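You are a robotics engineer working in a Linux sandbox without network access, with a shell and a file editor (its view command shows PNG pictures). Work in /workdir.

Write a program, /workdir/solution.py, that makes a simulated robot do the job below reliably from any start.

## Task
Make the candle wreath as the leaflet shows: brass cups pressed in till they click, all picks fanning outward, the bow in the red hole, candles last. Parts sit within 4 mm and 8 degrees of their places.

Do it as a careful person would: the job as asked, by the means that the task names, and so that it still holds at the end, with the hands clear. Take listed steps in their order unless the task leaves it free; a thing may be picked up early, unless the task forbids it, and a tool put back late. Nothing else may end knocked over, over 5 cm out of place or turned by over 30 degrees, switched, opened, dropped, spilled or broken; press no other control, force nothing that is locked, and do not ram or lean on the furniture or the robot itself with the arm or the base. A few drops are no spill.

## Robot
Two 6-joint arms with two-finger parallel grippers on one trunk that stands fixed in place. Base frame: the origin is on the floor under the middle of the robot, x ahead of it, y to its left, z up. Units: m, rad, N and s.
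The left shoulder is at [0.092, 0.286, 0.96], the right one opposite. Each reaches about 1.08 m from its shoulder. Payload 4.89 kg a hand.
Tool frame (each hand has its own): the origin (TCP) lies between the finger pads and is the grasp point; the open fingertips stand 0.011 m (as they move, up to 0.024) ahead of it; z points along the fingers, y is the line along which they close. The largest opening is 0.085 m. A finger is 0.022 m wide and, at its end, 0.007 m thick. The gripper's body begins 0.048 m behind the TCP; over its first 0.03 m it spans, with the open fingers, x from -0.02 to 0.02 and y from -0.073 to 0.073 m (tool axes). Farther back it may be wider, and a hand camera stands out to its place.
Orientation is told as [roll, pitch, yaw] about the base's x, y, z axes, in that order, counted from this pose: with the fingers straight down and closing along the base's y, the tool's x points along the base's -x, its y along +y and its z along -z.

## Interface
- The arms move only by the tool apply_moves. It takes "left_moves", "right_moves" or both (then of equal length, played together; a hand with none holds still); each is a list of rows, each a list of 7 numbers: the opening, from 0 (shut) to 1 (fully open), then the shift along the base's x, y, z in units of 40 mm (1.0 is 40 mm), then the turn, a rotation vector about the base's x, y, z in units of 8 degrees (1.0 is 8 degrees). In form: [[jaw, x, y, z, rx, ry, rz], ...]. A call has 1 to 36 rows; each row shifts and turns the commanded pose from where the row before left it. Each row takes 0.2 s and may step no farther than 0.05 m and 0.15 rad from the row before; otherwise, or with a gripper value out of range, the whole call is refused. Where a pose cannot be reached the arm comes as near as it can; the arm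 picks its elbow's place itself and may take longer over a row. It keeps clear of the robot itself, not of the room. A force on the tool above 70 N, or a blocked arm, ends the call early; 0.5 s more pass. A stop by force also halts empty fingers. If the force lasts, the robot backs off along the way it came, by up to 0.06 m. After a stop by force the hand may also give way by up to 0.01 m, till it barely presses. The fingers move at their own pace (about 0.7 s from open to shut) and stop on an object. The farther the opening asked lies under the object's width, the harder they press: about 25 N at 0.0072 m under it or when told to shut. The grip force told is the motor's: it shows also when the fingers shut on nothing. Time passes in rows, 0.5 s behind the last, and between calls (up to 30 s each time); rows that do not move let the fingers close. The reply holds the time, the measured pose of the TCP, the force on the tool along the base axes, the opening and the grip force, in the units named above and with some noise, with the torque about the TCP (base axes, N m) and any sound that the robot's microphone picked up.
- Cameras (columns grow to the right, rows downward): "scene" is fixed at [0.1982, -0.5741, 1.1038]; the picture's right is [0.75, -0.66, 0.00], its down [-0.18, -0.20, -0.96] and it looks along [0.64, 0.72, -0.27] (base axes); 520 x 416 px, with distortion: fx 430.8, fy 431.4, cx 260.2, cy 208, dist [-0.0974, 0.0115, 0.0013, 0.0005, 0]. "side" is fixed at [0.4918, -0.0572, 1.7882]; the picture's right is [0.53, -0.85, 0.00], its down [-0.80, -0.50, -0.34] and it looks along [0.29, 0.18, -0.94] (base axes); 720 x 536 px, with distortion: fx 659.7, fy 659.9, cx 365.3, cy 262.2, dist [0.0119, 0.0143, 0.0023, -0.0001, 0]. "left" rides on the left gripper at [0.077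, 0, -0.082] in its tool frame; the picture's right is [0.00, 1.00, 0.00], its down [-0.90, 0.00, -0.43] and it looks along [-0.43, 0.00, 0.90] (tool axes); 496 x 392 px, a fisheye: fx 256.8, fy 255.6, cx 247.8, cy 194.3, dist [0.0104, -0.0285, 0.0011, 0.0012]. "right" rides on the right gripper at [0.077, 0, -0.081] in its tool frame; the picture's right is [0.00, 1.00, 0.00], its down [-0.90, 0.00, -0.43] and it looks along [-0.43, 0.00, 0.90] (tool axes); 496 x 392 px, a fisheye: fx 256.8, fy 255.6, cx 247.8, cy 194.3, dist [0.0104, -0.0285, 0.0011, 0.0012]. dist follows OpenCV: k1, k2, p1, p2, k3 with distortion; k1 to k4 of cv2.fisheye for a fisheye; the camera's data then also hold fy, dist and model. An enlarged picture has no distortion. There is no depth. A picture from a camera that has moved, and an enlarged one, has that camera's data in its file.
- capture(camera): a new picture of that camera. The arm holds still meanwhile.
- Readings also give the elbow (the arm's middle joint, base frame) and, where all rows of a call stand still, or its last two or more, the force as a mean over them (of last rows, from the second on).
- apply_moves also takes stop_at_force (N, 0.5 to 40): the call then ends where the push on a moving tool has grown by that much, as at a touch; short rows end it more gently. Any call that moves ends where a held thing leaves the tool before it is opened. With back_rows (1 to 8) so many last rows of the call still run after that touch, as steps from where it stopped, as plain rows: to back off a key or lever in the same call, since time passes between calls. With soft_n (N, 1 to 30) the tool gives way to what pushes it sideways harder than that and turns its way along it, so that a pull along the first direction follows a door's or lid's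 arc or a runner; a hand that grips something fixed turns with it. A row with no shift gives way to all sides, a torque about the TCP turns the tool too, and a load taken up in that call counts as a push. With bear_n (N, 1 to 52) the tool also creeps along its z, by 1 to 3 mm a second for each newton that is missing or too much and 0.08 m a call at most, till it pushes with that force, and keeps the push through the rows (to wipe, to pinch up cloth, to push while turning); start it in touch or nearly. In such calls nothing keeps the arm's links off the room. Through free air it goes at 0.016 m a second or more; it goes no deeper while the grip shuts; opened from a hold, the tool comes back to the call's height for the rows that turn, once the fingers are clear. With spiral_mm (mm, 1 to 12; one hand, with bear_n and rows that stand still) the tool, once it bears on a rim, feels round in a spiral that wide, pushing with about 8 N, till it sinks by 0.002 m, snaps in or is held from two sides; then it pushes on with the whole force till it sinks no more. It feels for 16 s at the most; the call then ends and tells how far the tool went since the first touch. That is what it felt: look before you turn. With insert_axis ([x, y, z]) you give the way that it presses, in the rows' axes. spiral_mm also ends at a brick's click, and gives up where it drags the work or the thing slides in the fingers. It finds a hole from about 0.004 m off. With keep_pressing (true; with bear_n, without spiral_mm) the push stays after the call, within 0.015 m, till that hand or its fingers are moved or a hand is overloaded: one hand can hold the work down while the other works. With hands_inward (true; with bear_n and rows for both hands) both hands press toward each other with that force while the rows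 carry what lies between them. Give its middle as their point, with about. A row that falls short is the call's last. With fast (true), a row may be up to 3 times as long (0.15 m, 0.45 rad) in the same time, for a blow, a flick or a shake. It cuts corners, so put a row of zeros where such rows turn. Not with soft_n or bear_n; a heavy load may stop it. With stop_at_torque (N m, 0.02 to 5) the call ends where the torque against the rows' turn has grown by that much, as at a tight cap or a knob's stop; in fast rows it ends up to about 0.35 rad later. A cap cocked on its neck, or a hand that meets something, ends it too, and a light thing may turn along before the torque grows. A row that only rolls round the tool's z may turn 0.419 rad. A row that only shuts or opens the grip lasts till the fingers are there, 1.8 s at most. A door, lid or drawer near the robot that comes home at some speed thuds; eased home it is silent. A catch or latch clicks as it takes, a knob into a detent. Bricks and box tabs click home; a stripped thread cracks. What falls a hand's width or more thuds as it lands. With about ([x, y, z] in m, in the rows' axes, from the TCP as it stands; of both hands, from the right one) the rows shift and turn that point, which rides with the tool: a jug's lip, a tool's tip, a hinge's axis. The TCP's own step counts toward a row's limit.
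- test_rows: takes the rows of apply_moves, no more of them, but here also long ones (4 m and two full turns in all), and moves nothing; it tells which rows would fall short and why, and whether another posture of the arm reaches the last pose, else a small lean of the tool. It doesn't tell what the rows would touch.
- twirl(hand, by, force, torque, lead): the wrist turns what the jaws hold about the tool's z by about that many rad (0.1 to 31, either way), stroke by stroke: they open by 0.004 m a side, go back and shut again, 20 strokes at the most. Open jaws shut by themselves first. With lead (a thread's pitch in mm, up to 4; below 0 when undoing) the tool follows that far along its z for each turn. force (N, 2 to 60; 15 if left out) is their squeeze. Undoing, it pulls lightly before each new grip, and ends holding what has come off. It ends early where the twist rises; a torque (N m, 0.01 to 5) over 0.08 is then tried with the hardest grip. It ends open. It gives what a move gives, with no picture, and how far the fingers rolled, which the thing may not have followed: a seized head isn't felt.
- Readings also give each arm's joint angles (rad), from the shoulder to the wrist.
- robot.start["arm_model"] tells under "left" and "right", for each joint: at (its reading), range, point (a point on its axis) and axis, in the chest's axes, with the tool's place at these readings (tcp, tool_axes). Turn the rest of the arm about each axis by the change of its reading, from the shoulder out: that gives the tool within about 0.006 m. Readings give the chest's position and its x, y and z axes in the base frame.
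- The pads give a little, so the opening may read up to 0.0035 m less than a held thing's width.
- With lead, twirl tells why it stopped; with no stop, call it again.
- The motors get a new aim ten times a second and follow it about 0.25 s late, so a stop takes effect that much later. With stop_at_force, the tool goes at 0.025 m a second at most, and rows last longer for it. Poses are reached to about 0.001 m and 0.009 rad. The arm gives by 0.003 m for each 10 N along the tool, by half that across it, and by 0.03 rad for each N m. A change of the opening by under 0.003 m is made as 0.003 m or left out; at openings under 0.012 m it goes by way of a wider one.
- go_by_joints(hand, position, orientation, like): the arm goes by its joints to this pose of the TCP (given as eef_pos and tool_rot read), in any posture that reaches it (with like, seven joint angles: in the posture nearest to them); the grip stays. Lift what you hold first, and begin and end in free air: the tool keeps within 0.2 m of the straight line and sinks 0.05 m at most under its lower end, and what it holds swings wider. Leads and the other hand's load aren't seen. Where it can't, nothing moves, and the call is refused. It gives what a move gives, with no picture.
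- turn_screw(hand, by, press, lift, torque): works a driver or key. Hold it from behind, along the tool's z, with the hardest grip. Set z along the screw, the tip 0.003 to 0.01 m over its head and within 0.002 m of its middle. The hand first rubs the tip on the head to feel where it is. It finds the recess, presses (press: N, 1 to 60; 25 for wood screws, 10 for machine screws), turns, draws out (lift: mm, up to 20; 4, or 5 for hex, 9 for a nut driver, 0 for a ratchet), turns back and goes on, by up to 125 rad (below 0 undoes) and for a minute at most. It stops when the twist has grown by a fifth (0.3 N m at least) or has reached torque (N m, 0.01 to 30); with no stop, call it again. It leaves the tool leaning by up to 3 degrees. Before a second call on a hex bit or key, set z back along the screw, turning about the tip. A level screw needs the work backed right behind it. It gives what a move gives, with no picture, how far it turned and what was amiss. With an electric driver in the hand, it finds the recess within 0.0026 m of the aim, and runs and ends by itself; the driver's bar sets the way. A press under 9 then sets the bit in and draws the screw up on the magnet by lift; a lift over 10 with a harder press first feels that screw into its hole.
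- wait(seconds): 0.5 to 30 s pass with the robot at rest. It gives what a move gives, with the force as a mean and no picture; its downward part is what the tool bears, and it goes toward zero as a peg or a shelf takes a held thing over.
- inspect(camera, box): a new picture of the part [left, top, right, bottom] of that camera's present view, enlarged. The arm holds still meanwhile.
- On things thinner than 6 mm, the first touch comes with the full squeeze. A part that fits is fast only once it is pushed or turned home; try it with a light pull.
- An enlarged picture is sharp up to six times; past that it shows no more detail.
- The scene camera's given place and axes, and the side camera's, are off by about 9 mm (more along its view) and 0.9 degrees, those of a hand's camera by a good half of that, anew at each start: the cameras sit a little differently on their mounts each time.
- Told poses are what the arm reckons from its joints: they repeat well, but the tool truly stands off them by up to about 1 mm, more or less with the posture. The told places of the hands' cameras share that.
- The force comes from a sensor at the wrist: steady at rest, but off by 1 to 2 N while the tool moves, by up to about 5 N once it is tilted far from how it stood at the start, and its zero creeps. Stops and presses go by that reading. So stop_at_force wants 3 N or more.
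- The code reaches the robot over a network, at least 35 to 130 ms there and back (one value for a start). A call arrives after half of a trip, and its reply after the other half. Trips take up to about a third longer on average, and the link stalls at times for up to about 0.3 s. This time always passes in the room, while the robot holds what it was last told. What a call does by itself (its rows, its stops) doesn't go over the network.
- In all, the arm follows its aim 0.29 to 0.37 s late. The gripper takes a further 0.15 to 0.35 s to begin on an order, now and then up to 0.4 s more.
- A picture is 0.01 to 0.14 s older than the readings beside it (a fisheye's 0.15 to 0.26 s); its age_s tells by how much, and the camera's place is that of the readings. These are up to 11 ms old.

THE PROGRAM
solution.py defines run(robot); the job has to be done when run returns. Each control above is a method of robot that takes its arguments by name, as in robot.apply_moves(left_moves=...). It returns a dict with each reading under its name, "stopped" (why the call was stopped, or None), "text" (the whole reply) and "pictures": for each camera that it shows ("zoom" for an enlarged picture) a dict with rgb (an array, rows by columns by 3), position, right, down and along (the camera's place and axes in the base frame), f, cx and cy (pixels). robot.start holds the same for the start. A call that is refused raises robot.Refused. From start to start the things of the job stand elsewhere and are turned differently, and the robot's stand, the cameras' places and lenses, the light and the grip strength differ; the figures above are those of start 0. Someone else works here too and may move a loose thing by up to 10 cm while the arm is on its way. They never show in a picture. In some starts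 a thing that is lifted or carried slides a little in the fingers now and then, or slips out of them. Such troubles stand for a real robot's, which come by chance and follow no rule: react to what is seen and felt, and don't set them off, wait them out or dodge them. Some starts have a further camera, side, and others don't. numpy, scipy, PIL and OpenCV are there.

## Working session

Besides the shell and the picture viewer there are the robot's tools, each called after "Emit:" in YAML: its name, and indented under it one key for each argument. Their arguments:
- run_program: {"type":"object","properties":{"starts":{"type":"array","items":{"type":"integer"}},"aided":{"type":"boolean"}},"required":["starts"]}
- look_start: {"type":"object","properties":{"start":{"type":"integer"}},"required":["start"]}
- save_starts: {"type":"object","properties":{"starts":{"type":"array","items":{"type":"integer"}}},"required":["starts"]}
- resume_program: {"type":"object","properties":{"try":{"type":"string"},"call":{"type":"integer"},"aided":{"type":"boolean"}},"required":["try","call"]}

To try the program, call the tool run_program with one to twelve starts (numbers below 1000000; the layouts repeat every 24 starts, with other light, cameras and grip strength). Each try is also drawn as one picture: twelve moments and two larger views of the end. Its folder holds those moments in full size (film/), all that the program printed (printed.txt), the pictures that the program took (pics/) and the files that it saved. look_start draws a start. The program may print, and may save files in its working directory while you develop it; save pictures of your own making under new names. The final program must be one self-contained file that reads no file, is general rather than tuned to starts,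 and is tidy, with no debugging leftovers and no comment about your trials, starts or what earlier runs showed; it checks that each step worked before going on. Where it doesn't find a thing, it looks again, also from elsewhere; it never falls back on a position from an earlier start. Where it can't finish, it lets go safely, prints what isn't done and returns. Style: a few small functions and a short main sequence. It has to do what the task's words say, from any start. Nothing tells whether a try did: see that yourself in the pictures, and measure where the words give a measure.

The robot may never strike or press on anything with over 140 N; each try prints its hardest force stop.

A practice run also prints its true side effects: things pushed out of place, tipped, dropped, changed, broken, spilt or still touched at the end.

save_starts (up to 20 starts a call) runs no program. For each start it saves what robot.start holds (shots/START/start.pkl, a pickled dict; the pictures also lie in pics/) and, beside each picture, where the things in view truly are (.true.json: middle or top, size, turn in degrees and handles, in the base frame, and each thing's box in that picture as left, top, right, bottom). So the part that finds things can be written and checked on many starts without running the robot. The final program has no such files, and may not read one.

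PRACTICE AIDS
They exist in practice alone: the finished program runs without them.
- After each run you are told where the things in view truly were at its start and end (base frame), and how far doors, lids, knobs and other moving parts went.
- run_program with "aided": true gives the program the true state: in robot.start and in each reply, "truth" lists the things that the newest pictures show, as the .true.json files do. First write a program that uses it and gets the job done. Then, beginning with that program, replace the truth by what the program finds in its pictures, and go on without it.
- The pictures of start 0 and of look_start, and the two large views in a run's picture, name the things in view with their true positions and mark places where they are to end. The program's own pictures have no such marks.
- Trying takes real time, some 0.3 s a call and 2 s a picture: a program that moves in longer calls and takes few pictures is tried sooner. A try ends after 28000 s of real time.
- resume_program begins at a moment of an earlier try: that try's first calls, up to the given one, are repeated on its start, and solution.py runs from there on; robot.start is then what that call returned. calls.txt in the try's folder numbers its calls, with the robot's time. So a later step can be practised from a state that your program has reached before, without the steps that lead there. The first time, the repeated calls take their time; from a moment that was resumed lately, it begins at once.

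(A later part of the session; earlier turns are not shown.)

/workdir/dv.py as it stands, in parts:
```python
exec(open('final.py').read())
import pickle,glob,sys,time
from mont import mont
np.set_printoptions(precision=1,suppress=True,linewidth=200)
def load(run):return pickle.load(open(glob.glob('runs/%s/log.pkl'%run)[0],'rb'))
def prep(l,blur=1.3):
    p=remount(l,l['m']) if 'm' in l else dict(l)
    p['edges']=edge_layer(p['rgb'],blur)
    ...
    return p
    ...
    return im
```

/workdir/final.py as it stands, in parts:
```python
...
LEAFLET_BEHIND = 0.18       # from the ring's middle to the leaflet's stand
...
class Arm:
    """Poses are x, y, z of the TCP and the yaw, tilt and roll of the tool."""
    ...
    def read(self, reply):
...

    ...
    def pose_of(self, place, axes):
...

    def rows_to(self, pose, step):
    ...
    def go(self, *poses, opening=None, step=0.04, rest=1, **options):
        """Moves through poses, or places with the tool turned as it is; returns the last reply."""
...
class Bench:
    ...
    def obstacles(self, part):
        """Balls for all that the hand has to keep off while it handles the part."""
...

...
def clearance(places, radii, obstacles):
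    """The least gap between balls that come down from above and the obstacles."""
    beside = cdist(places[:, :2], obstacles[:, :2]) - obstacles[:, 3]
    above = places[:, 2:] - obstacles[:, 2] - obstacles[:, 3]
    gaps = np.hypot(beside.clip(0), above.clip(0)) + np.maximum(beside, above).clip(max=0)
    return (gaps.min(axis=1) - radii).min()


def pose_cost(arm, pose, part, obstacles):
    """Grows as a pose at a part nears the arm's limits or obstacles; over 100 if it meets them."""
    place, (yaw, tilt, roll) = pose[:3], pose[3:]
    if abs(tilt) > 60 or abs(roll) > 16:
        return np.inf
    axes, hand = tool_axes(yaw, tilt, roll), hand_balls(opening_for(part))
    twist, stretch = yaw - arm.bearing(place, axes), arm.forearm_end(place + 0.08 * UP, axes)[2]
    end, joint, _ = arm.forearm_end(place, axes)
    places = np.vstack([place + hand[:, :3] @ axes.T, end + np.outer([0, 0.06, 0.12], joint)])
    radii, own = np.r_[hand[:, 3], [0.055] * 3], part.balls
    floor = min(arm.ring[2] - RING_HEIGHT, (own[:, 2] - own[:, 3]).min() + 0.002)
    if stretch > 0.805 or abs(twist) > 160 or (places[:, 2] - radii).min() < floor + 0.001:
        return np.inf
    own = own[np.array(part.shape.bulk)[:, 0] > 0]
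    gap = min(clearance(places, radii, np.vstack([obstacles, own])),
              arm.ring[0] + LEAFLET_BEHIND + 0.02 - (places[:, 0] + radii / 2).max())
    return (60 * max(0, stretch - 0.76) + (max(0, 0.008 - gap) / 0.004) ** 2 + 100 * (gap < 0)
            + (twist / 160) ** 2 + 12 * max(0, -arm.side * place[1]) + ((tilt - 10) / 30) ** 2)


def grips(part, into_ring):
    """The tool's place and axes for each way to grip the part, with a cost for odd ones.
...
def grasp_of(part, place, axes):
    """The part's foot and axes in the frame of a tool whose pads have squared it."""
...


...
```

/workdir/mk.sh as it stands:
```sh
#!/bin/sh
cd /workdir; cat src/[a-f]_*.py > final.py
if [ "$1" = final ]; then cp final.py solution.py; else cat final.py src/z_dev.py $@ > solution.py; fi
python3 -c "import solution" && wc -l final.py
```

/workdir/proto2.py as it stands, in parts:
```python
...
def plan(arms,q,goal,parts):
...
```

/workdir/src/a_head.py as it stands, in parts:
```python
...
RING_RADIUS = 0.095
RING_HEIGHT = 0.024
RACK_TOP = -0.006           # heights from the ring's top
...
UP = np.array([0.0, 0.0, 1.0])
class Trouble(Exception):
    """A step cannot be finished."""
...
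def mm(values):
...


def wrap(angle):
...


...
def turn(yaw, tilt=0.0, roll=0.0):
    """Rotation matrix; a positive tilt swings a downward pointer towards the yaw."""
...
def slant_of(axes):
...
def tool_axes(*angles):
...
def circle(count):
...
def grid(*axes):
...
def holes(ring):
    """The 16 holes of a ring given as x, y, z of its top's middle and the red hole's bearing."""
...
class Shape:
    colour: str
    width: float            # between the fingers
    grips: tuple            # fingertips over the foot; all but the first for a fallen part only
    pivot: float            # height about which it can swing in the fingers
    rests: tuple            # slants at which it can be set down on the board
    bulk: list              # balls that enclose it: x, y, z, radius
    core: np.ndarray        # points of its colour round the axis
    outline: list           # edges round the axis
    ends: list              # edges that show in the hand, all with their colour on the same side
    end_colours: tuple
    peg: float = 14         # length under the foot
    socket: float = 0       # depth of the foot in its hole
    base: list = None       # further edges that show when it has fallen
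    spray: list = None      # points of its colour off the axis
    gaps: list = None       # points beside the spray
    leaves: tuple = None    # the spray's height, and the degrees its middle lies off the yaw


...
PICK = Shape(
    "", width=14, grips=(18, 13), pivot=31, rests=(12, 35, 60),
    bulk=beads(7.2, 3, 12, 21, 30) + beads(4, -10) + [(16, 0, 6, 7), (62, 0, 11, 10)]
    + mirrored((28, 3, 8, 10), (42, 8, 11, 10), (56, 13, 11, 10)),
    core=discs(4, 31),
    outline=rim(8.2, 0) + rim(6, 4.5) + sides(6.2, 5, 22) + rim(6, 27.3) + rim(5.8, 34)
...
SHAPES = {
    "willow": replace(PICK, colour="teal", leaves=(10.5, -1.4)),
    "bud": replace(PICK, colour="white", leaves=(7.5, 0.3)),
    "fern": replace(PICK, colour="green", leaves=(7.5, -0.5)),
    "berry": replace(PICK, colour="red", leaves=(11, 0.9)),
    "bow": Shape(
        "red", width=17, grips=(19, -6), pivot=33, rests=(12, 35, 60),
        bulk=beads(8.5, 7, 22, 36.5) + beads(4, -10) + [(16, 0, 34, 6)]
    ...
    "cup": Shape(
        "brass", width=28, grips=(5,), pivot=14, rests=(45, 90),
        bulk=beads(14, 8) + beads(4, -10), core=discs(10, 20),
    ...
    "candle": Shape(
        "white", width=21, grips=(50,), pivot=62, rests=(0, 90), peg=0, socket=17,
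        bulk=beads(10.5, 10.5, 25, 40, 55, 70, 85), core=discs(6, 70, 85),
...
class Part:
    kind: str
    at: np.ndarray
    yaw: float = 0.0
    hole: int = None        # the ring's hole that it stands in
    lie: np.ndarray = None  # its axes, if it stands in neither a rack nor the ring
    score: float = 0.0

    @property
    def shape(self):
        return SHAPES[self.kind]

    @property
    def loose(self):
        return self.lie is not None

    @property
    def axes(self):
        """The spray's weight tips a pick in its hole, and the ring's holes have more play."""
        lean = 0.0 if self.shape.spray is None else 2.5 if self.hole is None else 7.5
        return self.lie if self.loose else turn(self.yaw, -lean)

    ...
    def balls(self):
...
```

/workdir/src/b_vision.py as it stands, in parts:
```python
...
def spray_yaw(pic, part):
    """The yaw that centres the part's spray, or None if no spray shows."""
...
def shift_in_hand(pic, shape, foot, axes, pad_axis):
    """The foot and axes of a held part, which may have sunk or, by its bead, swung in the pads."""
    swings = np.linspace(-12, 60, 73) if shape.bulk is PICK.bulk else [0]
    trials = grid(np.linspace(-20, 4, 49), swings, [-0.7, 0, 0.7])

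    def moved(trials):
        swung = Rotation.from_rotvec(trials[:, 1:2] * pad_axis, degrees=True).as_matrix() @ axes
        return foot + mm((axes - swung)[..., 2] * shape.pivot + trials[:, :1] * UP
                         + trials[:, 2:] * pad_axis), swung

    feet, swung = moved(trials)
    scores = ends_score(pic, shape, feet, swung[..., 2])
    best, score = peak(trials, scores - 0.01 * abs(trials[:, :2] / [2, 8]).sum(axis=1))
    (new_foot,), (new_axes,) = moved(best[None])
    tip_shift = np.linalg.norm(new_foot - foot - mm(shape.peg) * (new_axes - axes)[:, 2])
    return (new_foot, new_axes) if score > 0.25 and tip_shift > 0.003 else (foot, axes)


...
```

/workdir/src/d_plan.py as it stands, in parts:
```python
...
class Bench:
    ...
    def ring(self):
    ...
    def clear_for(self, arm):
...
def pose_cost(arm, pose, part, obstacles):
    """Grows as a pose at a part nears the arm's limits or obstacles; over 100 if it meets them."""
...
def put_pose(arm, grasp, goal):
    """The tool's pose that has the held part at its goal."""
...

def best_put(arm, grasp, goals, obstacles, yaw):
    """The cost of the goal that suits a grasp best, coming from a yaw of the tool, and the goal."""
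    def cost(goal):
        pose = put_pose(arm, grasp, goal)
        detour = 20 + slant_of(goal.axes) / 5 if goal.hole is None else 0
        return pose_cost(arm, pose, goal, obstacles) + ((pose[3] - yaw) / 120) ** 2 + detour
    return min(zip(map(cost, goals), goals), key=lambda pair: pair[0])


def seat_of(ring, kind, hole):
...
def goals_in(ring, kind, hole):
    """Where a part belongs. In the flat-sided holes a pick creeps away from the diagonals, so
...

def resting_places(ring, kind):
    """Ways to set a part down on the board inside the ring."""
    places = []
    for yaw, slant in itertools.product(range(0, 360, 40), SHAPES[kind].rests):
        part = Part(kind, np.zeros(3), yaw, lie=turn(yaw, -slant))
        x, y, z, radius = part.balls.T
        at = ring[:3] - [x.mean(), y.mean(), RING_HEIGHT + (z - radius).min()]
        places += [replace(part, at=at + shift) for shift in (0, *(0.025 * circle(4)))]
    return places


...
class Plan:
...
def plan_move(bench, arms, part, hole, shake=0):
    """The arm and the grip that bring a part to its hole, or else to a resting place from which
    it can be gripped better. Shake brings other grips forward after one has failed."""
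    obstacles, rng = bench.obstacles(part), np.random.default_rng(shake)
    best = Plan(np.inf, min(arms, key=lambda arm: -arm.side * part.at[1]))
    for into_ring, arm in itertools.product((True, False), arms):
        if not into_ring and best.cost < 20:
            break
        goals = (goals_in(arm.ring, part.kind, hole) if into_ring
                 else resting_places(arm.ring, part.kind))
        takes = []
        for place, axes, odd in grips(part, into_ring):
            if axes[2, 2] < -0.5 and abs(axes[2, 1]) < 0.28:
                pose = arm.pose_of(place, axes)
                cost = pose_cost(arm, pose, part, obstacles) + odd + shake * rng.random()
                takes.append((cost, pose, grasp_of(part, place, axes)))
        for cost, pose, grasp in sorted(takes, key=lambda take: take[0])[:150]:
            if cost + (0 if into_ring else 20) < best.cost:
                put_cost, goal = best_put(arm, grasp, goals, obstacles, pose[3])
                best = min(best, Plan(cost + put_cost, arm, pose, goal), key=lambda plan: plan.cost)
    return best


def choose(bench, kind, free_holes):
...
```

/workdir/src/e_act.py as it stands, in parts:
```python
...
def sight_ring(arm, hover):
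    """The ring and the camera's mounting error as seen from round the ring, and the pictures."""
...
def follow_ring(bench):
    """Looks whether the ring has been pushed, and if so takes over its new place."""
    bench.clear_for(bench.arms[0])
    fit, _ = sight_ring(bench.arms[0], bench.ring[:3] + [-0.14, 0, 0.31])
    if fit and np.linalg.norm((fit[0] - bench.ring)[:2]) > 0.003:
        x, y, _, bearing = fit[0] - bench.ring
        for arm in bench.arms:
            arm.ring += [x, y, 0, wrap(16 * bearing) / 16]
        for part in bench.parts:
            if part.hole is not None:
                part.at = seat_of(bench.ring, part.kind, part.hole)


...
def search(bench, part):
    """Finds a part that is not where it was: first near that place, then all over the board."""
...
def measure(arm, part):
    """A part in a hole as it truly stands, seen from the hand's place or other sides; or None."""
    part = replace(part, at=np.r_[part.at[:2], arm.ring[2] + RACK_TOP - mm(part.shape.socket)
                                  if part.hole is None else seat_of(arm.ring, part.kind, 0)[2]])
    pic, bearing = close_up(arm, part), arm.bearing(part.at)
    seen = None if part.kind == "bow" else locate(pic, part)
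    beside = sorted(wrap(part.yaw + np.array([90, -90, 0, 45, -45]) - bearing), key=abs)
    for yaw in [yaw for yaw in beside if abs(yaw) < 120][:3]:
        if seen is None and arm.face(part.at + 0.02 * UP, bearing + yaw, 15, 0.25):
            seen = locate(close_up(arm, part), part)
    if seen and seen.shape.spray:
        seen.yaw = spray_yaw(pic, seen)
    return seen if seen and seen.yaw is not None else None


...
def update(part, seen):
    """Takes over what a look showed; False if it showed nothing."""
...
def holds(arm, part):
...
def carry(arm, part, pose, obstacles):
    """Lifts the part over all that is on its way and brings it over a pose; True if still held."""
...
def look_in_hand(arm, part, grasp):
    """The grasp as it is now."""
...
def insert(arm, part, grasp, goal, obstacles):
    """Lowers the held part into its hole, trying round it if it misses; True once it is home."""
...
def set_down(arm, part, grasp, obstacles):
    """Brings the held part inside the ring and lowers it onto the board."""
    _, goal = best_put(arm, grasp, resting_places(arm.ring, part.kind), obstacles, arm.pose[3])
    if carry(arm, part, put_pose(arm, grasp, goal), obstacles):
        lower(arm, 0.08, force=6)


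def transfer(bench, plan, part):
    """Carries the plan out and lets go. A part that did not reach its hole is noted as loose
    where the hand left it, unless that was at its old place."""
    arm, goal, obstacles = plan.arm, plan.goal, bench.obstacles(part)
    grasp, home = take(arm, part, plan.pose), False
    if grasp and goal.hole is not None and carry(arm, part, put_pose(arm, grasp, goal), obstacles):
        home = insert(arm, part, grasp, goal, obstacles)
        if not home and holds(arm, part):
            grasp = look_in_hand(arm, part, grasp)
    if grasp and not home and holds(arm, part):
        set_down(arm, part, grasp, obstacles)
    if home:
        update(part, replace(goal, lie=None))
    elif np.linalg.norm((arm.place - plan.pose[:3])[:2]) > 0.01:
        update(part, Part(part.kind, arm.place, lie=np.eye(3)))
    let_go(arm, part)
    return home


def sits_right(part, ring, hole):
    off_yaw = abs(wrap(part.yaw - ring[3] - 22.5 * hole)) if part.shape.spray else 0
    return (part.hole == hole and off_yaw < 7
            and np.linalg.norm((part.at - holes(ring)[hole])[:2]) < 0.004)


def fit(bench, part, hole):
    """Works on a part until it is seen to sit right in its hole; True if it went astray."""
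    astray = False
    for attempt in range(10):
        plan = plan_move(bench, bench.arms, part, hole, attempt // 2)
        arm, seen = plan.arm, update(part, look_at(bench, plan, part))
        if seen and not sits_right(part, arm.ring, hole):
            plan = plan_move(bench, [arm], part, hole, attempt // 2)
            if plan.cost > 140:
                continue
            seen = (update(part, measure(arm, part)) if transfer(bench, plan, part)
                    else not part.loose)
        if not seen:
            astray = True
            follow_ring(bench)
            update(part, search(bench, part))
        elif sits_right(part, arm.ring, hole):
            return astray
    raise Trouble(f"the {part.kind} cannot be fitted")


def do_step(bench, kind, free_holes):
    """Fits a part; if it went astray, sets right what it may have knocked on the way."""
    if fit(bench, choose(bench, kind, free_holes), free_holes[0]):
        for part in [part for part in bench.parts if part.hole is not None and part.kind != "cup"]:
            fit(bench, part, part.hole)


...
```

View /workdir/v/a.png

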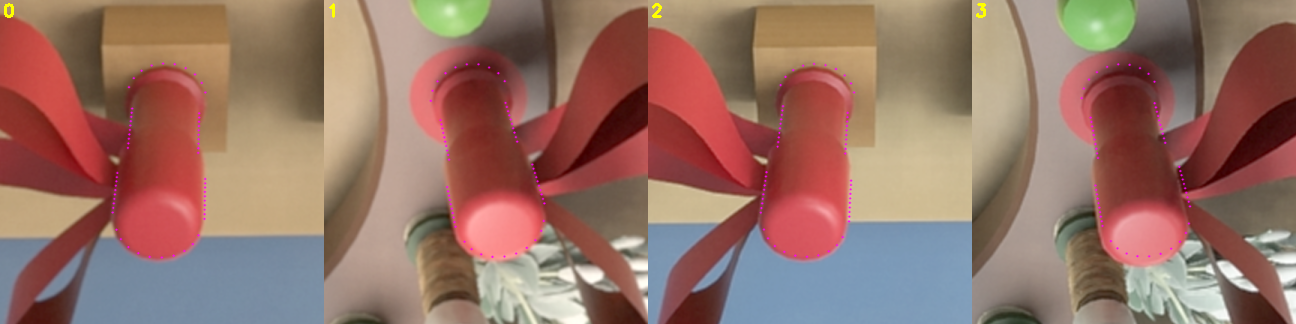

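```bash
cd /workdir && cp -r src old/src_018 && python3 - <<'E'
import re
def sub(f,a,b):
    s=open(f).read();assert s.count(a)==1,(f,a,s.count(a));open(f,'w').write(s.replace(a,b))
h='src/a_head.py'
sub(h,"    rests: tuple            # slants at which it can be set down on the board\n","")
sub(h,'pivot=31, rests=(12, 35, 60),','pivot=31,')
sub(h,'pivot=33, rests=(12, 35, 60),','pivot=33,')
sub(h,'pivot=14, rests=(45, 90),','pivot=14,')
sub(h,'pivot=62, rests=(0, 90), ','pivot=62, ')
sub(h,'''    @property
    def axes(self):''','''    @property
    def clicked(self):
        return self.kind == "cup" and self.hole is not None

    @property
    def axes(self):''')
v='src/b_vision.py'
sub(v,'''    swings = np.linspace(-12, 60, 73) if shape.bulk is PICK.bulk else [0]
    trials = grid(np.linspace(-20, 4, 49), swings, [-0.7, 0, 0.7])

    def moved(trials):
        swung = Rotation.from_rotvec(trials[:, 1:2] * pad_axis, degrees=True).as_matrix() @ axes
        return foot + mm((axes - swung)[..., 2] * shape.pivot + trials[:, :1] * UP
                         + trials[:, 2:] * pad_axis), swung
''','''    swings = [np.linspace(-12, 60, 73), range(-9, 10)] if shape.bulk is PICK.bulk else [[0], [0]]
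    trials = grid(np.linspace(-20, 4, 25), *swings)

    def moved(trials):
        swing, roll = (Rotation.from_rotvec(angles[:, None] * axis, degrees=True) for angles, axis
                       in zip(trials.T[1:], (pad_axis, np.cross(pad_axis, axes[:, 2]))))
        swung = (swing * roll).as_matrix() @ axes
        return foot + mm((axes - swung)[..., 2] * shape.pivot + trials[:, :1] * UP), swung
''')
sub(v,"0.01 * abs(trials[:, :2] / [2, 8]).sum(axis=1))","0.01 * abs(trials / [2, 8, 3]).sum(axis=1))")
p='src/d_plan.py'
sub(p,'''def best_put(arm, grasp, goals, obstacles, yaw):
    """The cost of the goal that suits a grasp best, coming from a yaw of the tool, and the goal."""
    def cost(goal):
        pose = put_pose(arm, grasp, goal)
        detour = 20 + slant_of(goal.axes) / 5 if goal.hole is None else 0
        return pose_cost(arm, pose, goal, obstacles) + ((pose[3] - yaw) / 120) ** 2 + detour
    return min(zip(map(cost, goals), goals), key=lambda pair: pair[0])
''','''def best_put(arm, grasp, goals, obstacles, yaw, limit=np.inf):
    """The goal that suits a grasp best, coming from a yaw of the tool, and its cost."""
    best = None
    for goal in goals:
        cost = 20 + slant_of(goal.axes) / 4 if goal.hole is None else 0
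        if cost < limit:
            pose = put_pose(arm, grasp, goal)
            cost += pose_cost(arm, pose, goal, obstacles) + ((pose[3] - yaw) / 120) ** 2
            best, limit = (goal, cost) if cost < limit else (best, limit)
    return best, limit
''')
sub(p,'''def resting_places(ring, kind):
    """Ways to set a part down on the board inside the ring."""
    places = []
    for yaw, slant in itertools.product(range(0, 360, 40), SHAPES[kind].rests):
        part = Part(kind, np.zeros(3), yaw, lie=turn(yaw, -slant))
        x, y, z, radius = part.balls.T
        at = ring[:3] - [x.mean(), y.mean(), RING_HEIGHT + (z - radius).min()]
        places += [replace(part, at=at + shift) for shift in (0, *(0.025 * circle(4)))]
    return places
''','''def resting_places(ring, kind, grasp):
    """Ways to set a held part down on the board inside the ring."""
    for yaw, tilt in itertools.product(range(0, 360, 40), range(-25, 60, 12)):
        part = Part(kind, np.zeros(3), lie=tool_axes(yaw, tilt) @ grasp[1])
        x, y, z, radius = part.balls.T
        at = ring[:3] - [x.mean(), y.mean(), RING_HEIGHT + (z - radius).min()]
        yield from (replace(part, at=at + shift) for shift in (0, *(0.025 * circle(4))))
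''')
sub(p,'''        goals = (goals_in(arm.ring, part.kind, hole) if into_ring
                 else resting_places(arm.ring, part.kind))
''','')
sub(p,'''            if cost + (0 if into_ring else 20) < best.cost:
                put_cost, goal = best_put(arm, grasp, goals, obstacles, pose[3])
                best = min(best, Plan(cost + put_cost, arm, pose, goal), key=lambda plan: plan.cost)
''','''            if cost + (0 if into_ring else 20) < best.cost:
                goals = (goals_in(arm.ring, part.kind, hole) if into_ring
                         else resting_places(arm.ring, part.kind, grasp))
                goal, rest = best_put(arm, grasp, goals, obstacles, pose[3], best.cost - cost)
                best = Plan(cost + rest, arm, pose, goal) if goal else best
''')
e='src/e_act.py'
sub(e,'''    """Looks whether the ring has been pushed, and if so takes over its new place."""
    bench.clear_for(bench.arms[0])
    fit, _ = sight_ring(bench.arms[0], bench.ring[:3] + [-0.14, 0, 0.31])
    if fit and np.linalg.norm((fit[0] - bench.ring)[:2]) > 0.003:
        x, y, _, bearing = fit[0] - bench.ring
        for arm in bench.arms:
            arm.ring += [x, y, 0, wrap(16 * bearing) / 16]
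        for part in bench.parts:
            if part.hole is not None:
                part.at = seat_of(bench.ring, part.kind, part.hole)
''','''    """Tells whether the ring has been pushed, and if so takes over its new place."""
    bench.clear_for(bench.arms[0])
    found, _ = sight_ring(bench.arms[0], bench.ring[:3] + [-0.14, 0, 0.31])
    x, y, _, bearing = found[0] - bench.ring if found else np.zeros(4)
    bearing = wrap(16 * bearing) / 16
    if np.hypot(x, y) + RING_RADIUS * np.radians(abs(bearing)) < 0.003:
        return False
    for arm in bench.arms:
        arm.ring += [x, y, 0, bearing]
    for part in bench.parts:
        if part.hole is not None:
            part.at = seat_of(bench.ring, part.kind, part.hole)
    return True
''')
sub(e,'''    part = replace(part, at=np.r_[part.at[:2], arm.ring[2] + RACK_TOP - mm(part.shape.socket)
                                  if part.hole is None else seat_of(arm.ring, part.kind, 0)[2]])
''','''    part = replace(part, at=np.r_[part.at[:2], arm.ring[2] + RACK_TOP - mm(part.shape.socket)]
                   if part.hole is None else seat_of(arm.ring, part.kind, part.hole))
''')
sub(e,'''    if seen and seen.shape.spray:
        seen.yaw = spray_yaw(pic, seen)
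    return seen if seen and seen.yaw is not None else None
''','''    if seen is None or part.hole is not None and np.linalg.norm(seen.at - part.at) > 0.0045:
        return None
    if part.shape.spray:
        foot = seen.at if part.hole is None else (seen.at + 2 * part.at) / 3
        seen.yaw = spray_yaw(pic, replace(part, at=foot))
    return None if seen.yaw is None else seen
''')
sub(e,'''    _, goal = best_put(arm, grasp, resting_places(arm.ring, part.kind), obstacles, arm.pose[3])
    if carry(''','''    goals = resting_places(arm.ring, part.kind, grasp)
    goal, _ = best_put(arm, grasp, goals, obstacles, arm.pose[3])
    if goal is None:
        raise Trouble(f"there is no room to set the {part.kind} down")
    if carry(''')
sub(e,'''    if grasp and goal.hole is not None and carry(arm, part, put_pose(arm, grasp, goal), obstacles):
        home = insert(arm, part, grasp, goal, obstacles)
        if not home and holds(arm, part):
            grasp = look_in_hand(arm, part, grasp)
''','''    if grasp and goal.hole is not None:
        if part.hole == goal.hole:
            home = not arm.go(put_pose(arm, grasp, goal), step=0.002, stop_at_force=8)["stopped"]
        elif carry(arm, part, put_pose(arm, grasp, goal), obstacles):
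            home = insert(arm, part, grasp, goal, obstacles)
        if not home and holds(arm, part):
            grasp = look_in_hand(arm, part, grasp)
''')
sub(e,'''    return (part.hole == hole and off_yaw < 7
            and np.linalg.norm((part.at - holes(ring)[hole])[:2]) < 0.004)
''','''    return part.hole == hole and off_yaw < 5.5
''')
sub(e,'''            astray = True
            follow_ring(bench)
            update(part, search(bench, part))
        elif sits_right(part, arm.ring, hole):
            return astray
''','''            astray = True
            if not follow_ring(bench) and not part.clicked:
                update(part, search(bench, part))
        if part.clicked or seen and sits_right(part, arm.ring, hole):
            return astray
''')
sub(e,'part.hole is not None and part.kind != "cup"]','part.hole is not None and not part.clicked]')
E
./mk.sh && python3 t38.py && python3 t35.py "[6,30,32,11,21,35,0,1,2,3,4,8]"
```

```text
1180 final.py
018_start18 28 truth [0.796, -0.093, 0.807] -93.0 24 [0.765, 0.848] | est [796.1 -91.3 808.4] yaw -92.7 slant 22.4 | nominal [ 800.4 -100.   820.4] -89.8 0.4
018_start18 29 truth [0.805, -0.104, 0.806] -89.0 10 [0.776, 0.836] | est [ 803.4 -101.   807.6] yaw -89.7 slant 11.8 | nominal [ 803.8 -104.7  821.6] -93.9 30.1
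018_start18 30 truth [0.805, -0.106, 0.804] -89.0 6 [0.775, 0.833] | est [ 804.4 -103.5  805.9] yaw -89.5 slant 7.3 | nominal [ 805.7 -108.   819.5] -92.5 24.7
018_start18 32 truth [0.804, -0.101, 0.803] -89.0 4 [0.774, 0.832] | est [803.3 -98.7 804.8] yaw -89.6 slant 4.4 | nominal [ 805.4 -103.3  817.6] -91.9 22.1
018_start12 55 truth [0.915, -0.027, 0.822] -27.0 5 [0.793, 0.851] | est [915.8 -26.7 822.9] yaw -27.0 slant 4.9 | nominal [915.7 -28.4 819.9] -27.0 0.2
018_start12 56 truth [0.915, -0.029, 0.802] -28.0 0 [0.776, 0.827] | est [915.4 -29.1 801.7] yaw -26.9 slant 0.6 | nominal [915.5 -30.7 800.1] -26.8 5.0
018_start12 57 truth [0.915, -0.031, 0.805] -28.0 0 [0.779, 0.83] | est [915.3 -31.4 804.9] yaw -26.9 slant 1.0 | nominal [915.3 -33.  803.1] -26.8 5.0
018_start12 31 truth [0.914, 0.074, 0.824] 24.0 3 [0.797, 0.851] | est [914.5  73.2 823.2] yaw 26.3 slant 3.0 | nominal [915.4  72.6 820.5] 26.2 0.2
6 bow t88 r c251.8 [160.  -8.   9.] None 21 [ 0. 59. -0.] 2s
30 fern t109 r c155.9 [103. -10. -16.] None 41 [80. 59. -0.] 7s
32 berry t154 l c46.7 [-139.  -35.   14.] None 61 [-80.  59.   0.] 1s
11 willow t93 r c34.3 [173. -42.  15.] None 3 [80. 47. -0.] 1s
21 bow t48 r c244.1 [-35.   3.   8.] None 3 [-0. 47. -0.] 28s
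35 bow t149 r c161.3 [ 67. -29.  -4.] None 85 [40. 35. -0.] 5s
0 cup t42 l c1.7 [-57. -10.  10.] 3 0 [-45.  30.   0.] 0s
1 cup t8 l c0.6 [-0. 17.  4.] 3 0 [-30.  10.   0.] 2s
2 bud t17 l c1.1 [-5.  3. -5.] 10 0 [45. 20.  0.] 1s
3 fern t37 l c0.9 [ 36. -10. -15.] 11 0 [54. 25.  0.] 1s
4 berry t31 l c2.7 [69. -5. -8.] 7 0 [-46.  25.   0.] 1s
8 candle t78 l c11.9 [-88. -17. -15.] 8 0 [-55.  60.   0.] 0s
```

View /workdir/v/a.png

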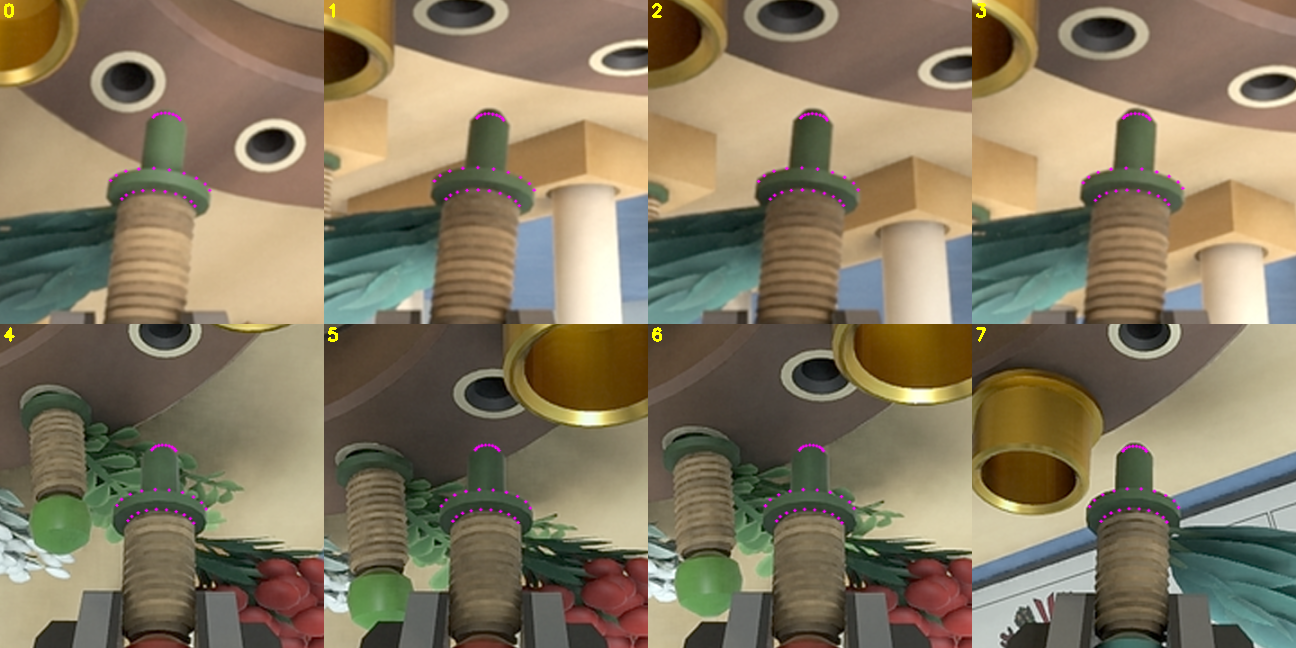

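```bash
cd /workdir && cat > t44.py <<'E'
exec(open('t35.py').read().split("    t=time.time()")[0]+'''
    ob=b.obstacles(part);T=[]
    for arm in arms:
        for place,axes,odd in grips(part,False):
            if axes[2,2]<-.5 and abs(axes[2,1])<.28:
                pose=arm.pose_of(place,axes);c=pose_cost(arm,pose,part,ob)
                if c<1e9:
                    g=grasp_of(part,place,axes)
                    T.append((c+odd,arm.name[0],pose[3:].round(),'own %.0f'%pose_cost(arm,pose,part,ob[:1]),'grasp',(g[0]*1e3).round(),g[1][:,2].round(2).tolist(),arm,g,pose))
    T.sort(key=lambda t:t[0]);print(i,k,len(T))
    for t in T[:5]:
        arm,g,pose=t[-3:];goal,c=best_put(arm,g,resting_places(arm.ring,k,g),ob,pose[3])
        print('   %.0f'%t[0],*t[1:-3],'put %.0f slant %.0f'%(c,slant_of(goal.axes)))
''')
E
python3 t44.py "[6,30,21]"
```

```text
6 bow 18
   112 r [-20.   8.  -9.] own 107 grasp [-30.  -0.  27.] [0.98, 0.0, -0.17] put 152 slant 55
   113 r [160.  -8.   9.] own 108 grasp [30.  0. 27.] [-0.98, 0.0, -0.17] put 139 slant 21
   114 r [-24.  18.   6.] own 110 grasp [-29.  -0.  31.] [0.94, 0.0, -0.34] put 145 slant 45
   114 r [-22.  -2.  -9.] own 110 grasp [-30.  -0.  21.] [1.0, -0.0, -0.0] put 150 slant 65
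   115 r [-23.   8.   6.] own 110 grasp [-30.  -0.  26.] [0.98, -0.0, -0.17] put 147 slant 55
30 fern 282
   114 r [93. 10. 13.] own 107 grasp [31. -0.  4.] [-0.87, -0.0, 0.5] put 149 slant 73
   115 r [-87. -10. -13.] own 108 grasp [-31.   0.   4.] [0.87, 0.0, 0.5] put 157 slant 119
   115 r [93. 10. 13.] own 107 grasp [31. -0.  7.] [-0.87, -0.0, 0.5] put 147 slant 73
   116 r [-87. -10. -13.] own 108 grasp [-31.   0.   7.] [0.87, 0.0, 0.5] put 153 slant 95
   117 r [-75.   0.  15.] own 106 grasp [-26.  -0.   8.] [0.94, -0.0, 0.34] put 149 slant 85
21 bow 330
   112 r [-42.  42.  10.] own 111 grasp [30. -0. 11.] [-1.0, -0.0, -0.0] put 142 slant 43
   112 r [-38.  22.   8.] own 111 grasp [32. -0. 22.] [-0.94, -0.0, -0.34] put 134 slant 11
   113 r [-44.  22.  -4.] own 112 grasp [ 8. -0. 15.] [-0.94, 0.0, -0.34] put 143 slant 35
   113 r [-42.  42.  10.] own 111 grasp [32. -0. 13.] [-1.0, -0.0, -0.0] put 142 slant 43
   113 r [-37.  12.   8.] own 112 grasp [ 9. -0. 16.] [-0.87, 0.0, -0.5] put 136 slant 13
```

```bash
cd /workdir && cat > ed.py <<'E'
def sub(f,a,b):
    f='src/'+{'a':'a_head','b':'b_vision','c':'c_arm','d':'d_plan','e':'e_act','z':'z_dev'}[f]+'.py'
    s=open(f).read();assert s.count(a)==1,(f,a,s.count(a));open(f,'w').write(s.replace(a,b))
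E
python3 - <<'E'
from ed import sub
sub('d','''    own = own[np.array(part.shape.bulk)[:, 0] > 0]
    gap = min(clearance(places, radii, np.vstack([obstacles, own])),
              arm.ring[0] + LEAFLET_BEHIND + 0.02 - (places[:, 0] + radii / 2).max())
    return (60 * max(0, stretch - 0.76) + (max(0, 0.008 - gap) / 0.004) ** 2 + 100 * (gap < 0)
            + (twist / 160) ** 2 + 12 * max(0, -arm.side * place[1]) + ((tilt - 10) / 30) ** 2)
''','''    gap = min(clearance(places, radii, obstacles),
              arm.ring[0] + LEAFLET_BEHIND + 0.02 - (places[:, 0] + radii / 2).max())
    least = min(gap, clearance(places, radii, own[np.array(part.shape.bulk)[:, 0] > 0]))
    return (60 * max(0, stretch - 0.76) + (max(0, 0.008 - least) / 0.004) ** 2 + 100 * (gap < 0)
            + (twist / 160) ** 2 + 12 * max(0, -arm.side * place[1]) + ((tilt - 10) / 30) ** 2)
''')
sub('d',"    return (gaps.min(axis=1) - radii).min()\n","    return (gaps - radii[:, None]).min(initial=np.inf)\n")
E
./mk.sh && python3 t35.py "[6,30,32,11,21,35]"; python3 t35.py "[9,10,12,13,14,15,16,17,18,19,20,22,24,25,26,27,28,29,31,33,34,37,38]"
```

```text
1180 final.py
6 bow t88 r c54.6 [160.  -8.   9.] None 45 [80. 35. -0.] 1s
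30 fern t109 r c148.7 [ 98. -59.  -2.] None 3 [80. 47.  0.] 4s
32 berry t154 l c46.7 [-139.  -35.   14.] None 61 [-80.  59.   0.] 1s
11 willow t93 r c34.3 [173. -42.  15.] None 3 [80. 47. -0.] 1s
21 bow t48 r c56.1 [-38.  22.   8.] None 23 [ 0. 47.  0.] 2s
35 bow t149 r c61.3 [ 67. -29.  -4.] None 85 [40. 35. -0.] 4s
9 cup t47 l c9.6 [143. -16.  11.] 8 0 [15. 30.  0.] 0s
10 cup t12 l c1.7 [-13.   8.   0.] 8 0 [-20.  20.   0.] 1s
12 willow t40 r c6.2 [135. -15.  -5.] 4 0 [-90.  25.   0.] 1s
13 fern t2 l c0.9 [89. 13. -1.] 11 0 [53. 15.  0.] 2s
14 fern t33 r c4.6 [-126.   -7.   -8.] 11 0 [63. 25.  0.] 1s
15 berry t30 l c1.8 [ 61.  -7. -14.] 12 0 [60. 20.  0.] 1s
16 bow t23 r c3.1 [93. 28. -1.] 0 0 [-0.  5.  0.] 0s
17 candle t1 r c0.3 [11. 20. -1.] 8 0 [10. 20.  0.] 1s
18 willow t33 l c2.1 [111.   4.  12.] 9 0 [56. 35.  0.] 1s
19 bud t5 r c4.9 [-32.  31.  -3.] 5 0 [-3. 35.  0.] 2s
20 bud t3 l c3.7 [138.  18.  -2.] 5 0 [-24.  20.   0.] 2s
22 candle t2 r c1.9 [58. 31. -3.] 8 0 [35. 30.  0.] 1s
24 candle t1 l c0.3 [-33.  20.  -1.] 8 0 [-25.  20.   0.] 1s
25 cup t48 r c2.0 [41. 26. 12.] 3 0 [ 65. -20.   0.] 1s
26 cup t12 l c2.2 [-57.   9.   3.] 3 0 [-25.  20.   0.] 1s
27 willow t5 r c3.5 [-9. 22. -5.] 4 0 [-30.  25.   0.] 1s
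28 willow t2 l c4.5 [102.  19.  -2.] 4 0 [-80.  20.   0.] 1s
29 willow t39 r c6.0 [139. -13.   9.] 4 0 [-80.  25.   0.] 1s
31 fern t1 l c4.7 [86. 24.  1.] 6 0 [-55.  25.   0.] 2s
33 berry t37 r c3.9 [105.  -7.  -7.] 7 0 [-7. 30.  0.] 1s
34 berry t2 r c2.2 [-95.  18.   0.] 7 0 [-7. 20.  0.] 1s
37 candle t89 r c11.6 [112. -39.   0.] 8 0 [80. 50.  0.] 0s
38 candle t69 r c8.5 [119. -19.   0.] 8 0 [80. 50.  0.] 0s
```

```bash
cd /workdir && python3 - <<'E'
from ed import sub
sub('e',"plan.cost > 140","plan.cost > 170")
E
cat > src/z_drop.py <<'E'
import os
RNG=np.random.default_rng(int.from_bytes(os.urandom(4),'little'))
ODDS={'cup':.3,'bow':.6,'candle':.3};DONE=set()
_c=carry
def carry(arm,part,pose,obstacles):
    if part in DONE or RNG.random()>ODDS.get(part.kind,.25):return _c(arm,part,pose,obstacles)
    DONE.add(part);legs=[0]
    def go(*poses,step=.04):
        legs[0]+=1
        if legs[0]==1:return Arm.go(arm,*poses,step=step)
        rows=[]
        for p in poses:arm.goal=p;rows+=arm.rows_to(p,step)
        k=int(RNG.integers(0,min(len(rows),33)))
        rows=[[0 if i<k else 0.5,*map(float,r)] for i,r in enumerate(rows+[[0]*6]*3)][:k+3]
        r=arm.robot.apply_moves(**{arm.name+'_moves':rows});arm.read(r);arm.aim=arm.pose.copy();arm.goal=arm.pose.copy()
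        Arm.go(arm,opening=0.045);print(arm.robot.n,'DROP',part.kind);TXT.append('DROP')
        return Arm.go(arm,opening=0)
    arm.go=go
    try:return _c(arm,part,pose,obstacles)
    finally:del arm.go
E
./mk.sh src/z_drop.py
```

```text
1180 final.py
```

Emit:
run_program:
  starts: [2,3,4]
  aided: true

```text
start 2: the program ran to its end; ended at 1478 s after 675 calls; force stops 0; side effects: none; picture: runs/020_start2/film.png
truly, at the start (base frame, m): dinner candle middle [0.925, -0.199, 0.79], turned -90.0 degrees; dinner candle middle [0.925, -0.25, 0.79], turned -90.0 degrees; dinner candle middle [0.925, -0.301, 0.79], turned -90.0 degrees; willow pick middle [0.835, 0.326, 0.769], turned 90.0 degrees; willow pick middle [0.833, -0.375, 0.769], turned -90.0 degrees; willow pick middle [0.671, 0.325, 0.769], turned 90.0 degrees; bud pick middle [0.67, -0.376, 0.769], turned -90.0 degrees; bud pick middle [0.67, -0.255, 0.769], turned -90.0 degrees; bud pick middle [0.752, 0.205, 0.769], turned 90.0 degrees; fern pick middle [0.752, -0.256, 0.769], turned -90.0 degrees; fern pick middle [0.752, -0.375, 0.769], turned -90.0 degrees; fern pick middle [0.67, 0.206, 0.769], turned 90.0 degrees; berry pick middle [0.833, -0.256, 0.769], turned -90.0 degrees; berry pick middle [0.753, 0.326, 0.769], turned 90.0 degrees; berry pick middle [0.835, 0.206, 0.769], turned 90.0 degrees; bow pick middle [0.925, -0.386, 0.777], turned -90.0 degrees
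truly, at the end (base frame, m): dinner candle middle [0.925, -0.199, 0.79], turned -90.0 degrees; dinner candle middle [0.925, -0.25, 0.79], turned -90.0 degrees; dinner candle middle [0.925, -0.301, 0.79], turned -90.0 degrees; willow pick middle [0.919, 0.024, 0.773], turned 22.0 degrees; willow pick middle [0.801, -0.154, 0.773], turned -88.0 degrees; willow pick middle [0.709, 0.066, 0.773], turned 135.0 degrees; bud pick middle [0.67, -0.376, 0.769], turned -90.0 degrees; bud pick middle [0.775, -0.198, 0.757], turned -16.0 degrees; bud pick middle [0.752, 0.205, 0.769], turned 90.0 degrees; fern pick middle [0.759, -0.255, 0.77], turned -75.0 degrees; fern pick middle [0.752, -0.376, 0.769], turned -90.0 degrees; fern pick middle [0.67, 0.205, 0.769], turned 90.0 degrees; berry pick middle [0.833, -0.256, 0.769], turned -90.0 degrees; berry pick middle [0.753, 0.325, 0.769], turned 90.0 degrees; berry pick middle [0.835, 0.205, 0.769], turned 90.0 degrees; bow pick middle [0.925, -0.386, 0.777], turned -90.0 degrees
77 DROP cup
115 again cup t43 s0.48 c2 -> 13
42 SHIFT cup [ 0.  0. -3.] 0
48 SHIFT willow [ 0. -2.  1.] 4
  162 l 320 carry [0.7319, 0.0375, 0.853] [  0.2 -20.3  94.8] F[-1.1, -1.1, 1.0] w0.0424   heard: thud
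163 DROP willow
201 again willow t18 s0.36 c3 -> 14
229 DROP bud
308 again bud t124 s0.34 c64 -> None
350 again bud t124 s0.34 c60 -> None
392 again bud t123 s0.35 c60 -> None
434 again bud t123 s0.33 c60 -> None
476 again bud t123 s0.32 c55 -> None
518 again bud t123 s0.33 c61 -> None
560 again bud t124 s0.34 c61 -> None
602 again bud t123 s0.34 c74 -> None
644 again bud t127 s0.30 c74 -> None
Stopped: the bud cannot be fitted. Not done: bud in hole 5, bud in hole 10, bud in hole 15, fern in hole 6, fern in hole 11, fern in hole 1, berry in hole 7, berry in hole 12, berry in hole 2, bow in hole 0, candle in hole 8, candle in hole 3, candle in hole 13

start 3: the program ran to its end; ended at 2094 s after 1027 calls; force stops 0; side effects: none; picture: runs/020_start3/film.png
truly, at the start (base frame, m): dinner candle middle [0.925, -0.149, 0.79], turned -90.0 degrees; dinner candle middle [0.925, -0.2, 0.79], turned -90.0 degrees; dinner candle middle [0.925, -0.251, 0.79], turned -90.0 degrees; willow pick middle [0.835, 0.376, 0.769], turned 90.0 degrees; willow pick middle [0.833, -0.325, 0.769], turned -90.0 degrees; willow pick middle [0.671, 0.375, 0.769], turned 90.0 degrees; bud pick middle [0.67, -0.326, 0.769], turned -90.0 degrees; bud pick middle [0.67, -0.205, 0.769], turned -90.0 degrees; bud pick middle [0.752, 0.255, 0.769], turned 90.0 degrees; fern pick middle [0.752, -0.206, 0.769], turned -90.0 degrees; fern pick middle [0.752, -0.325, 0.769], turned -90.0 degrees; fern pick middle [0.67, 0.256, 0.769], turned 90.0 degrees; berry pick middle [0.833, -0.206, 0.769], turned -90.0 degrees; berry pick middle [0.753, 0.376, 0.769], turned 90.0 degrees; berry pick middle [0.835, 0.256, 0.769], turned 90.0 degrees; bow pick middle [0.925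, -0.336, 0.777], turned -90.0 degrees
truly, at the end (base frame, m): dinner candle middle [0.925, -0.149, 0.79], turned -90.0 degrees; dinner candle middle [0.925, -0.2, 0.79], turned -90.0 degrees; dinner candle middle [0.925, -0.251, 0.79], turned -90.0 degrees; willow pick middle [0.918, 0.076, 0.773], turned 26.0 degrees; willow pick middle [0.799, -0.104, 0.773], turned -91.0 degrees; willow pick middle [0.715, 0.133, 0.754], turned -132.0 degrees; bud pick middle [0.67, -0.326, 0.769], turned -90.0 degrees; bud pick middle [0.67, -0.206, 0.769], turned -90.0 degrees; bud pick middle [0.752, 0.256, 0.769], turned 90.0 degrees; fern pick middle [0.752, -0.205, 0.769], turned -90.0 degrees; fern pick middle [0.752, -0.325, 0.769], turned -90.0 degrees; fern pick middle [0.67, 0.256, 0.769], turned 90.0 degrees; berry pick middle [0.833, -0.206, 0.769], turned -90.0 degrees; berry pick middle [0.753, 0.376, 0.769], turned 90.0 degrees; berry pick middle [0.834, 0.256, 0.769], turned 91.0 degrees; bow pick middle [0.925, -0.336, 0.777], turned -90.0 degrees
77 DROP cup
115 again cup t41 s0.34 c6 -> 13
150 DROP willow
188 again willow t74 s0.26 c43 -> None
228 again willow t104 s0.30 c59 -> None
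271 again willow t18 s0.32 c3 -> 9
284 again willow t8 s0.78 c3 -> 9
305 DROP willow
Stopped: the willow cannot be fitted. Not done: willow in hole 14, bud in hole 5, bud in hole 10, bud in hole 15, fern in hole 6, fern in hole 11, fern in hole 1, berry in hole 7, berry in hole 12, berry in hole 2, bow in hole 0, candle in hole 8, candle in hole 3, candle in hole 13

start 4: the program ran to its end; ended at 1994 s after 981 calls; force stops 0; side effects: none; picture: runs/020_start4/film.png
truly, at the start (base frame, m): dinner candle middle [0.925, -0.049, 0.79], turned -90.0 degrees; dinner candle middle [0.925, -0.1, 0.79], turned -90.0 degrees; dinner candle middle [0.925, -0.151, 0.79], turned -90.0 degrees; willow pick middle [0.835, 0.476, 0.769], turned 90.0 degrees; willow pick middle [0.833, -0.225, 0.769], turned -90.0 degrees; willow pick middle [0.671, 0.475, 0.769], turned 90.0 degrees; bud pick middle [0.67, -0.226, 0.769], turned -90.0 degrees; bud pick middle [0.67, -0.105, 0.769], turned -90.0 degrees; bud pick middle [0.752, 0.355, 0.769], turned 90.0 degrees; fern pick middle [0.752, -0.106, 0.769], turned -90.0 degrees; fern pick middle [0.752, -0.225, 0.769], turned -90.0 degrees; fern pick middle [0.67, 0.356, 0.769], turned 90.0 degrees; berry pick middle [0.833, -0.106, 0.769], turned -90.0 degrees; berry pick middle [0.753, 0.476, 0.769], turned 90.0 degrees; berry pick middle [0.835, 0.356, 0.769], turned 90.0 degrees; bow pick middle [0.925, -0.236, 0.777], turned -90.0 degrees
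truly, at the end (base frame, m): dinner candle middle [0.925, -0.049, 0.79], turned -90.0 degrees; dinner candle middle [0.925, -0.1, 0.79], turned -90.0 degrees; dinner candle middle [0.925, -0.151, 0.79], turned -90.0 degrees; willow pick middle [0.709, 0.217, 0.773], turned 135.0 degrees; willow pick middle [0.803, -0.004, 0.773], turned -85.0 degrees; willow pick middle [0.918, 0.176, 0.773], turned 26.0 degrees; bud pick middle [0.851, 0.007, 0.774], turned -65.0 degrees; bud pick middle [0.892, 0.216, 0.773], turned 45.0 degrees; bud pick middle [0.682, 0.176, 0.773], turned 155.0 degrees; fern pick middle [0.679, 0.084, 0.773], turned -173.0 degrees; fern pick middle [0.892, 0.034, 0.773], turned -45.0 degrees; fern pick middle [0.85, 0.244, 0.773], turned 67.0 degrees; berry pick middle [0.7, 0.049, 0.773], turned -165.0 degrees; berry pick middle [0.799, 0.254, 0.773], turned 92.0 degrees; berry pick middle [0.919, 0.075, 0.773], turned -22.0 degrees; bow pick middle [0.78, 0.119, 0.769], turned -87.0 degrees
78 DROP cup
114 again cup t3 s0.41 c1 -> 13
  175 r 342 carry [0.8115, 0.0107, 0.8768] [ -0.1 -19.8 -26.3] F[-0.5, -0.3, 0.6] w0.0425   heard: thud
176 DROP bud
210 again bud t2 s0.33 c4 -> 5
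223 again bud t7 s0.80 c1 -> 5
246 DROP bud
317 again bud t91 s0.31 c42 -> None
399 again bud t17 s0.28 c2 -> 10
412 again bud t8 s0.71 c2 -> 10
517 DROP berry
552 again berry t31 s0.39 c5 -> 2
598 DROP bow
637 again bow t47 s0.37 c40 -> None
676 again bow t56 s0.36 c28 -> None
719 again bow t91 s0.40 c54 -> None
758 again bow t92 s0.41 c55 -> None
797 again bow t92 s0.41 c56 -> None
836 again bow t93 s0.40 c57 -> None
875 again bow t92 s0.39 c57 -> None
914 again bow t91 s0.38 c55 -> None
953 again bow t92 s0.38 c55 -> None
Stopped: the bow cannot be fitted. Not done: bow in hole 0, candle in hole 8, candle in hole 3, candle in hole 13
```

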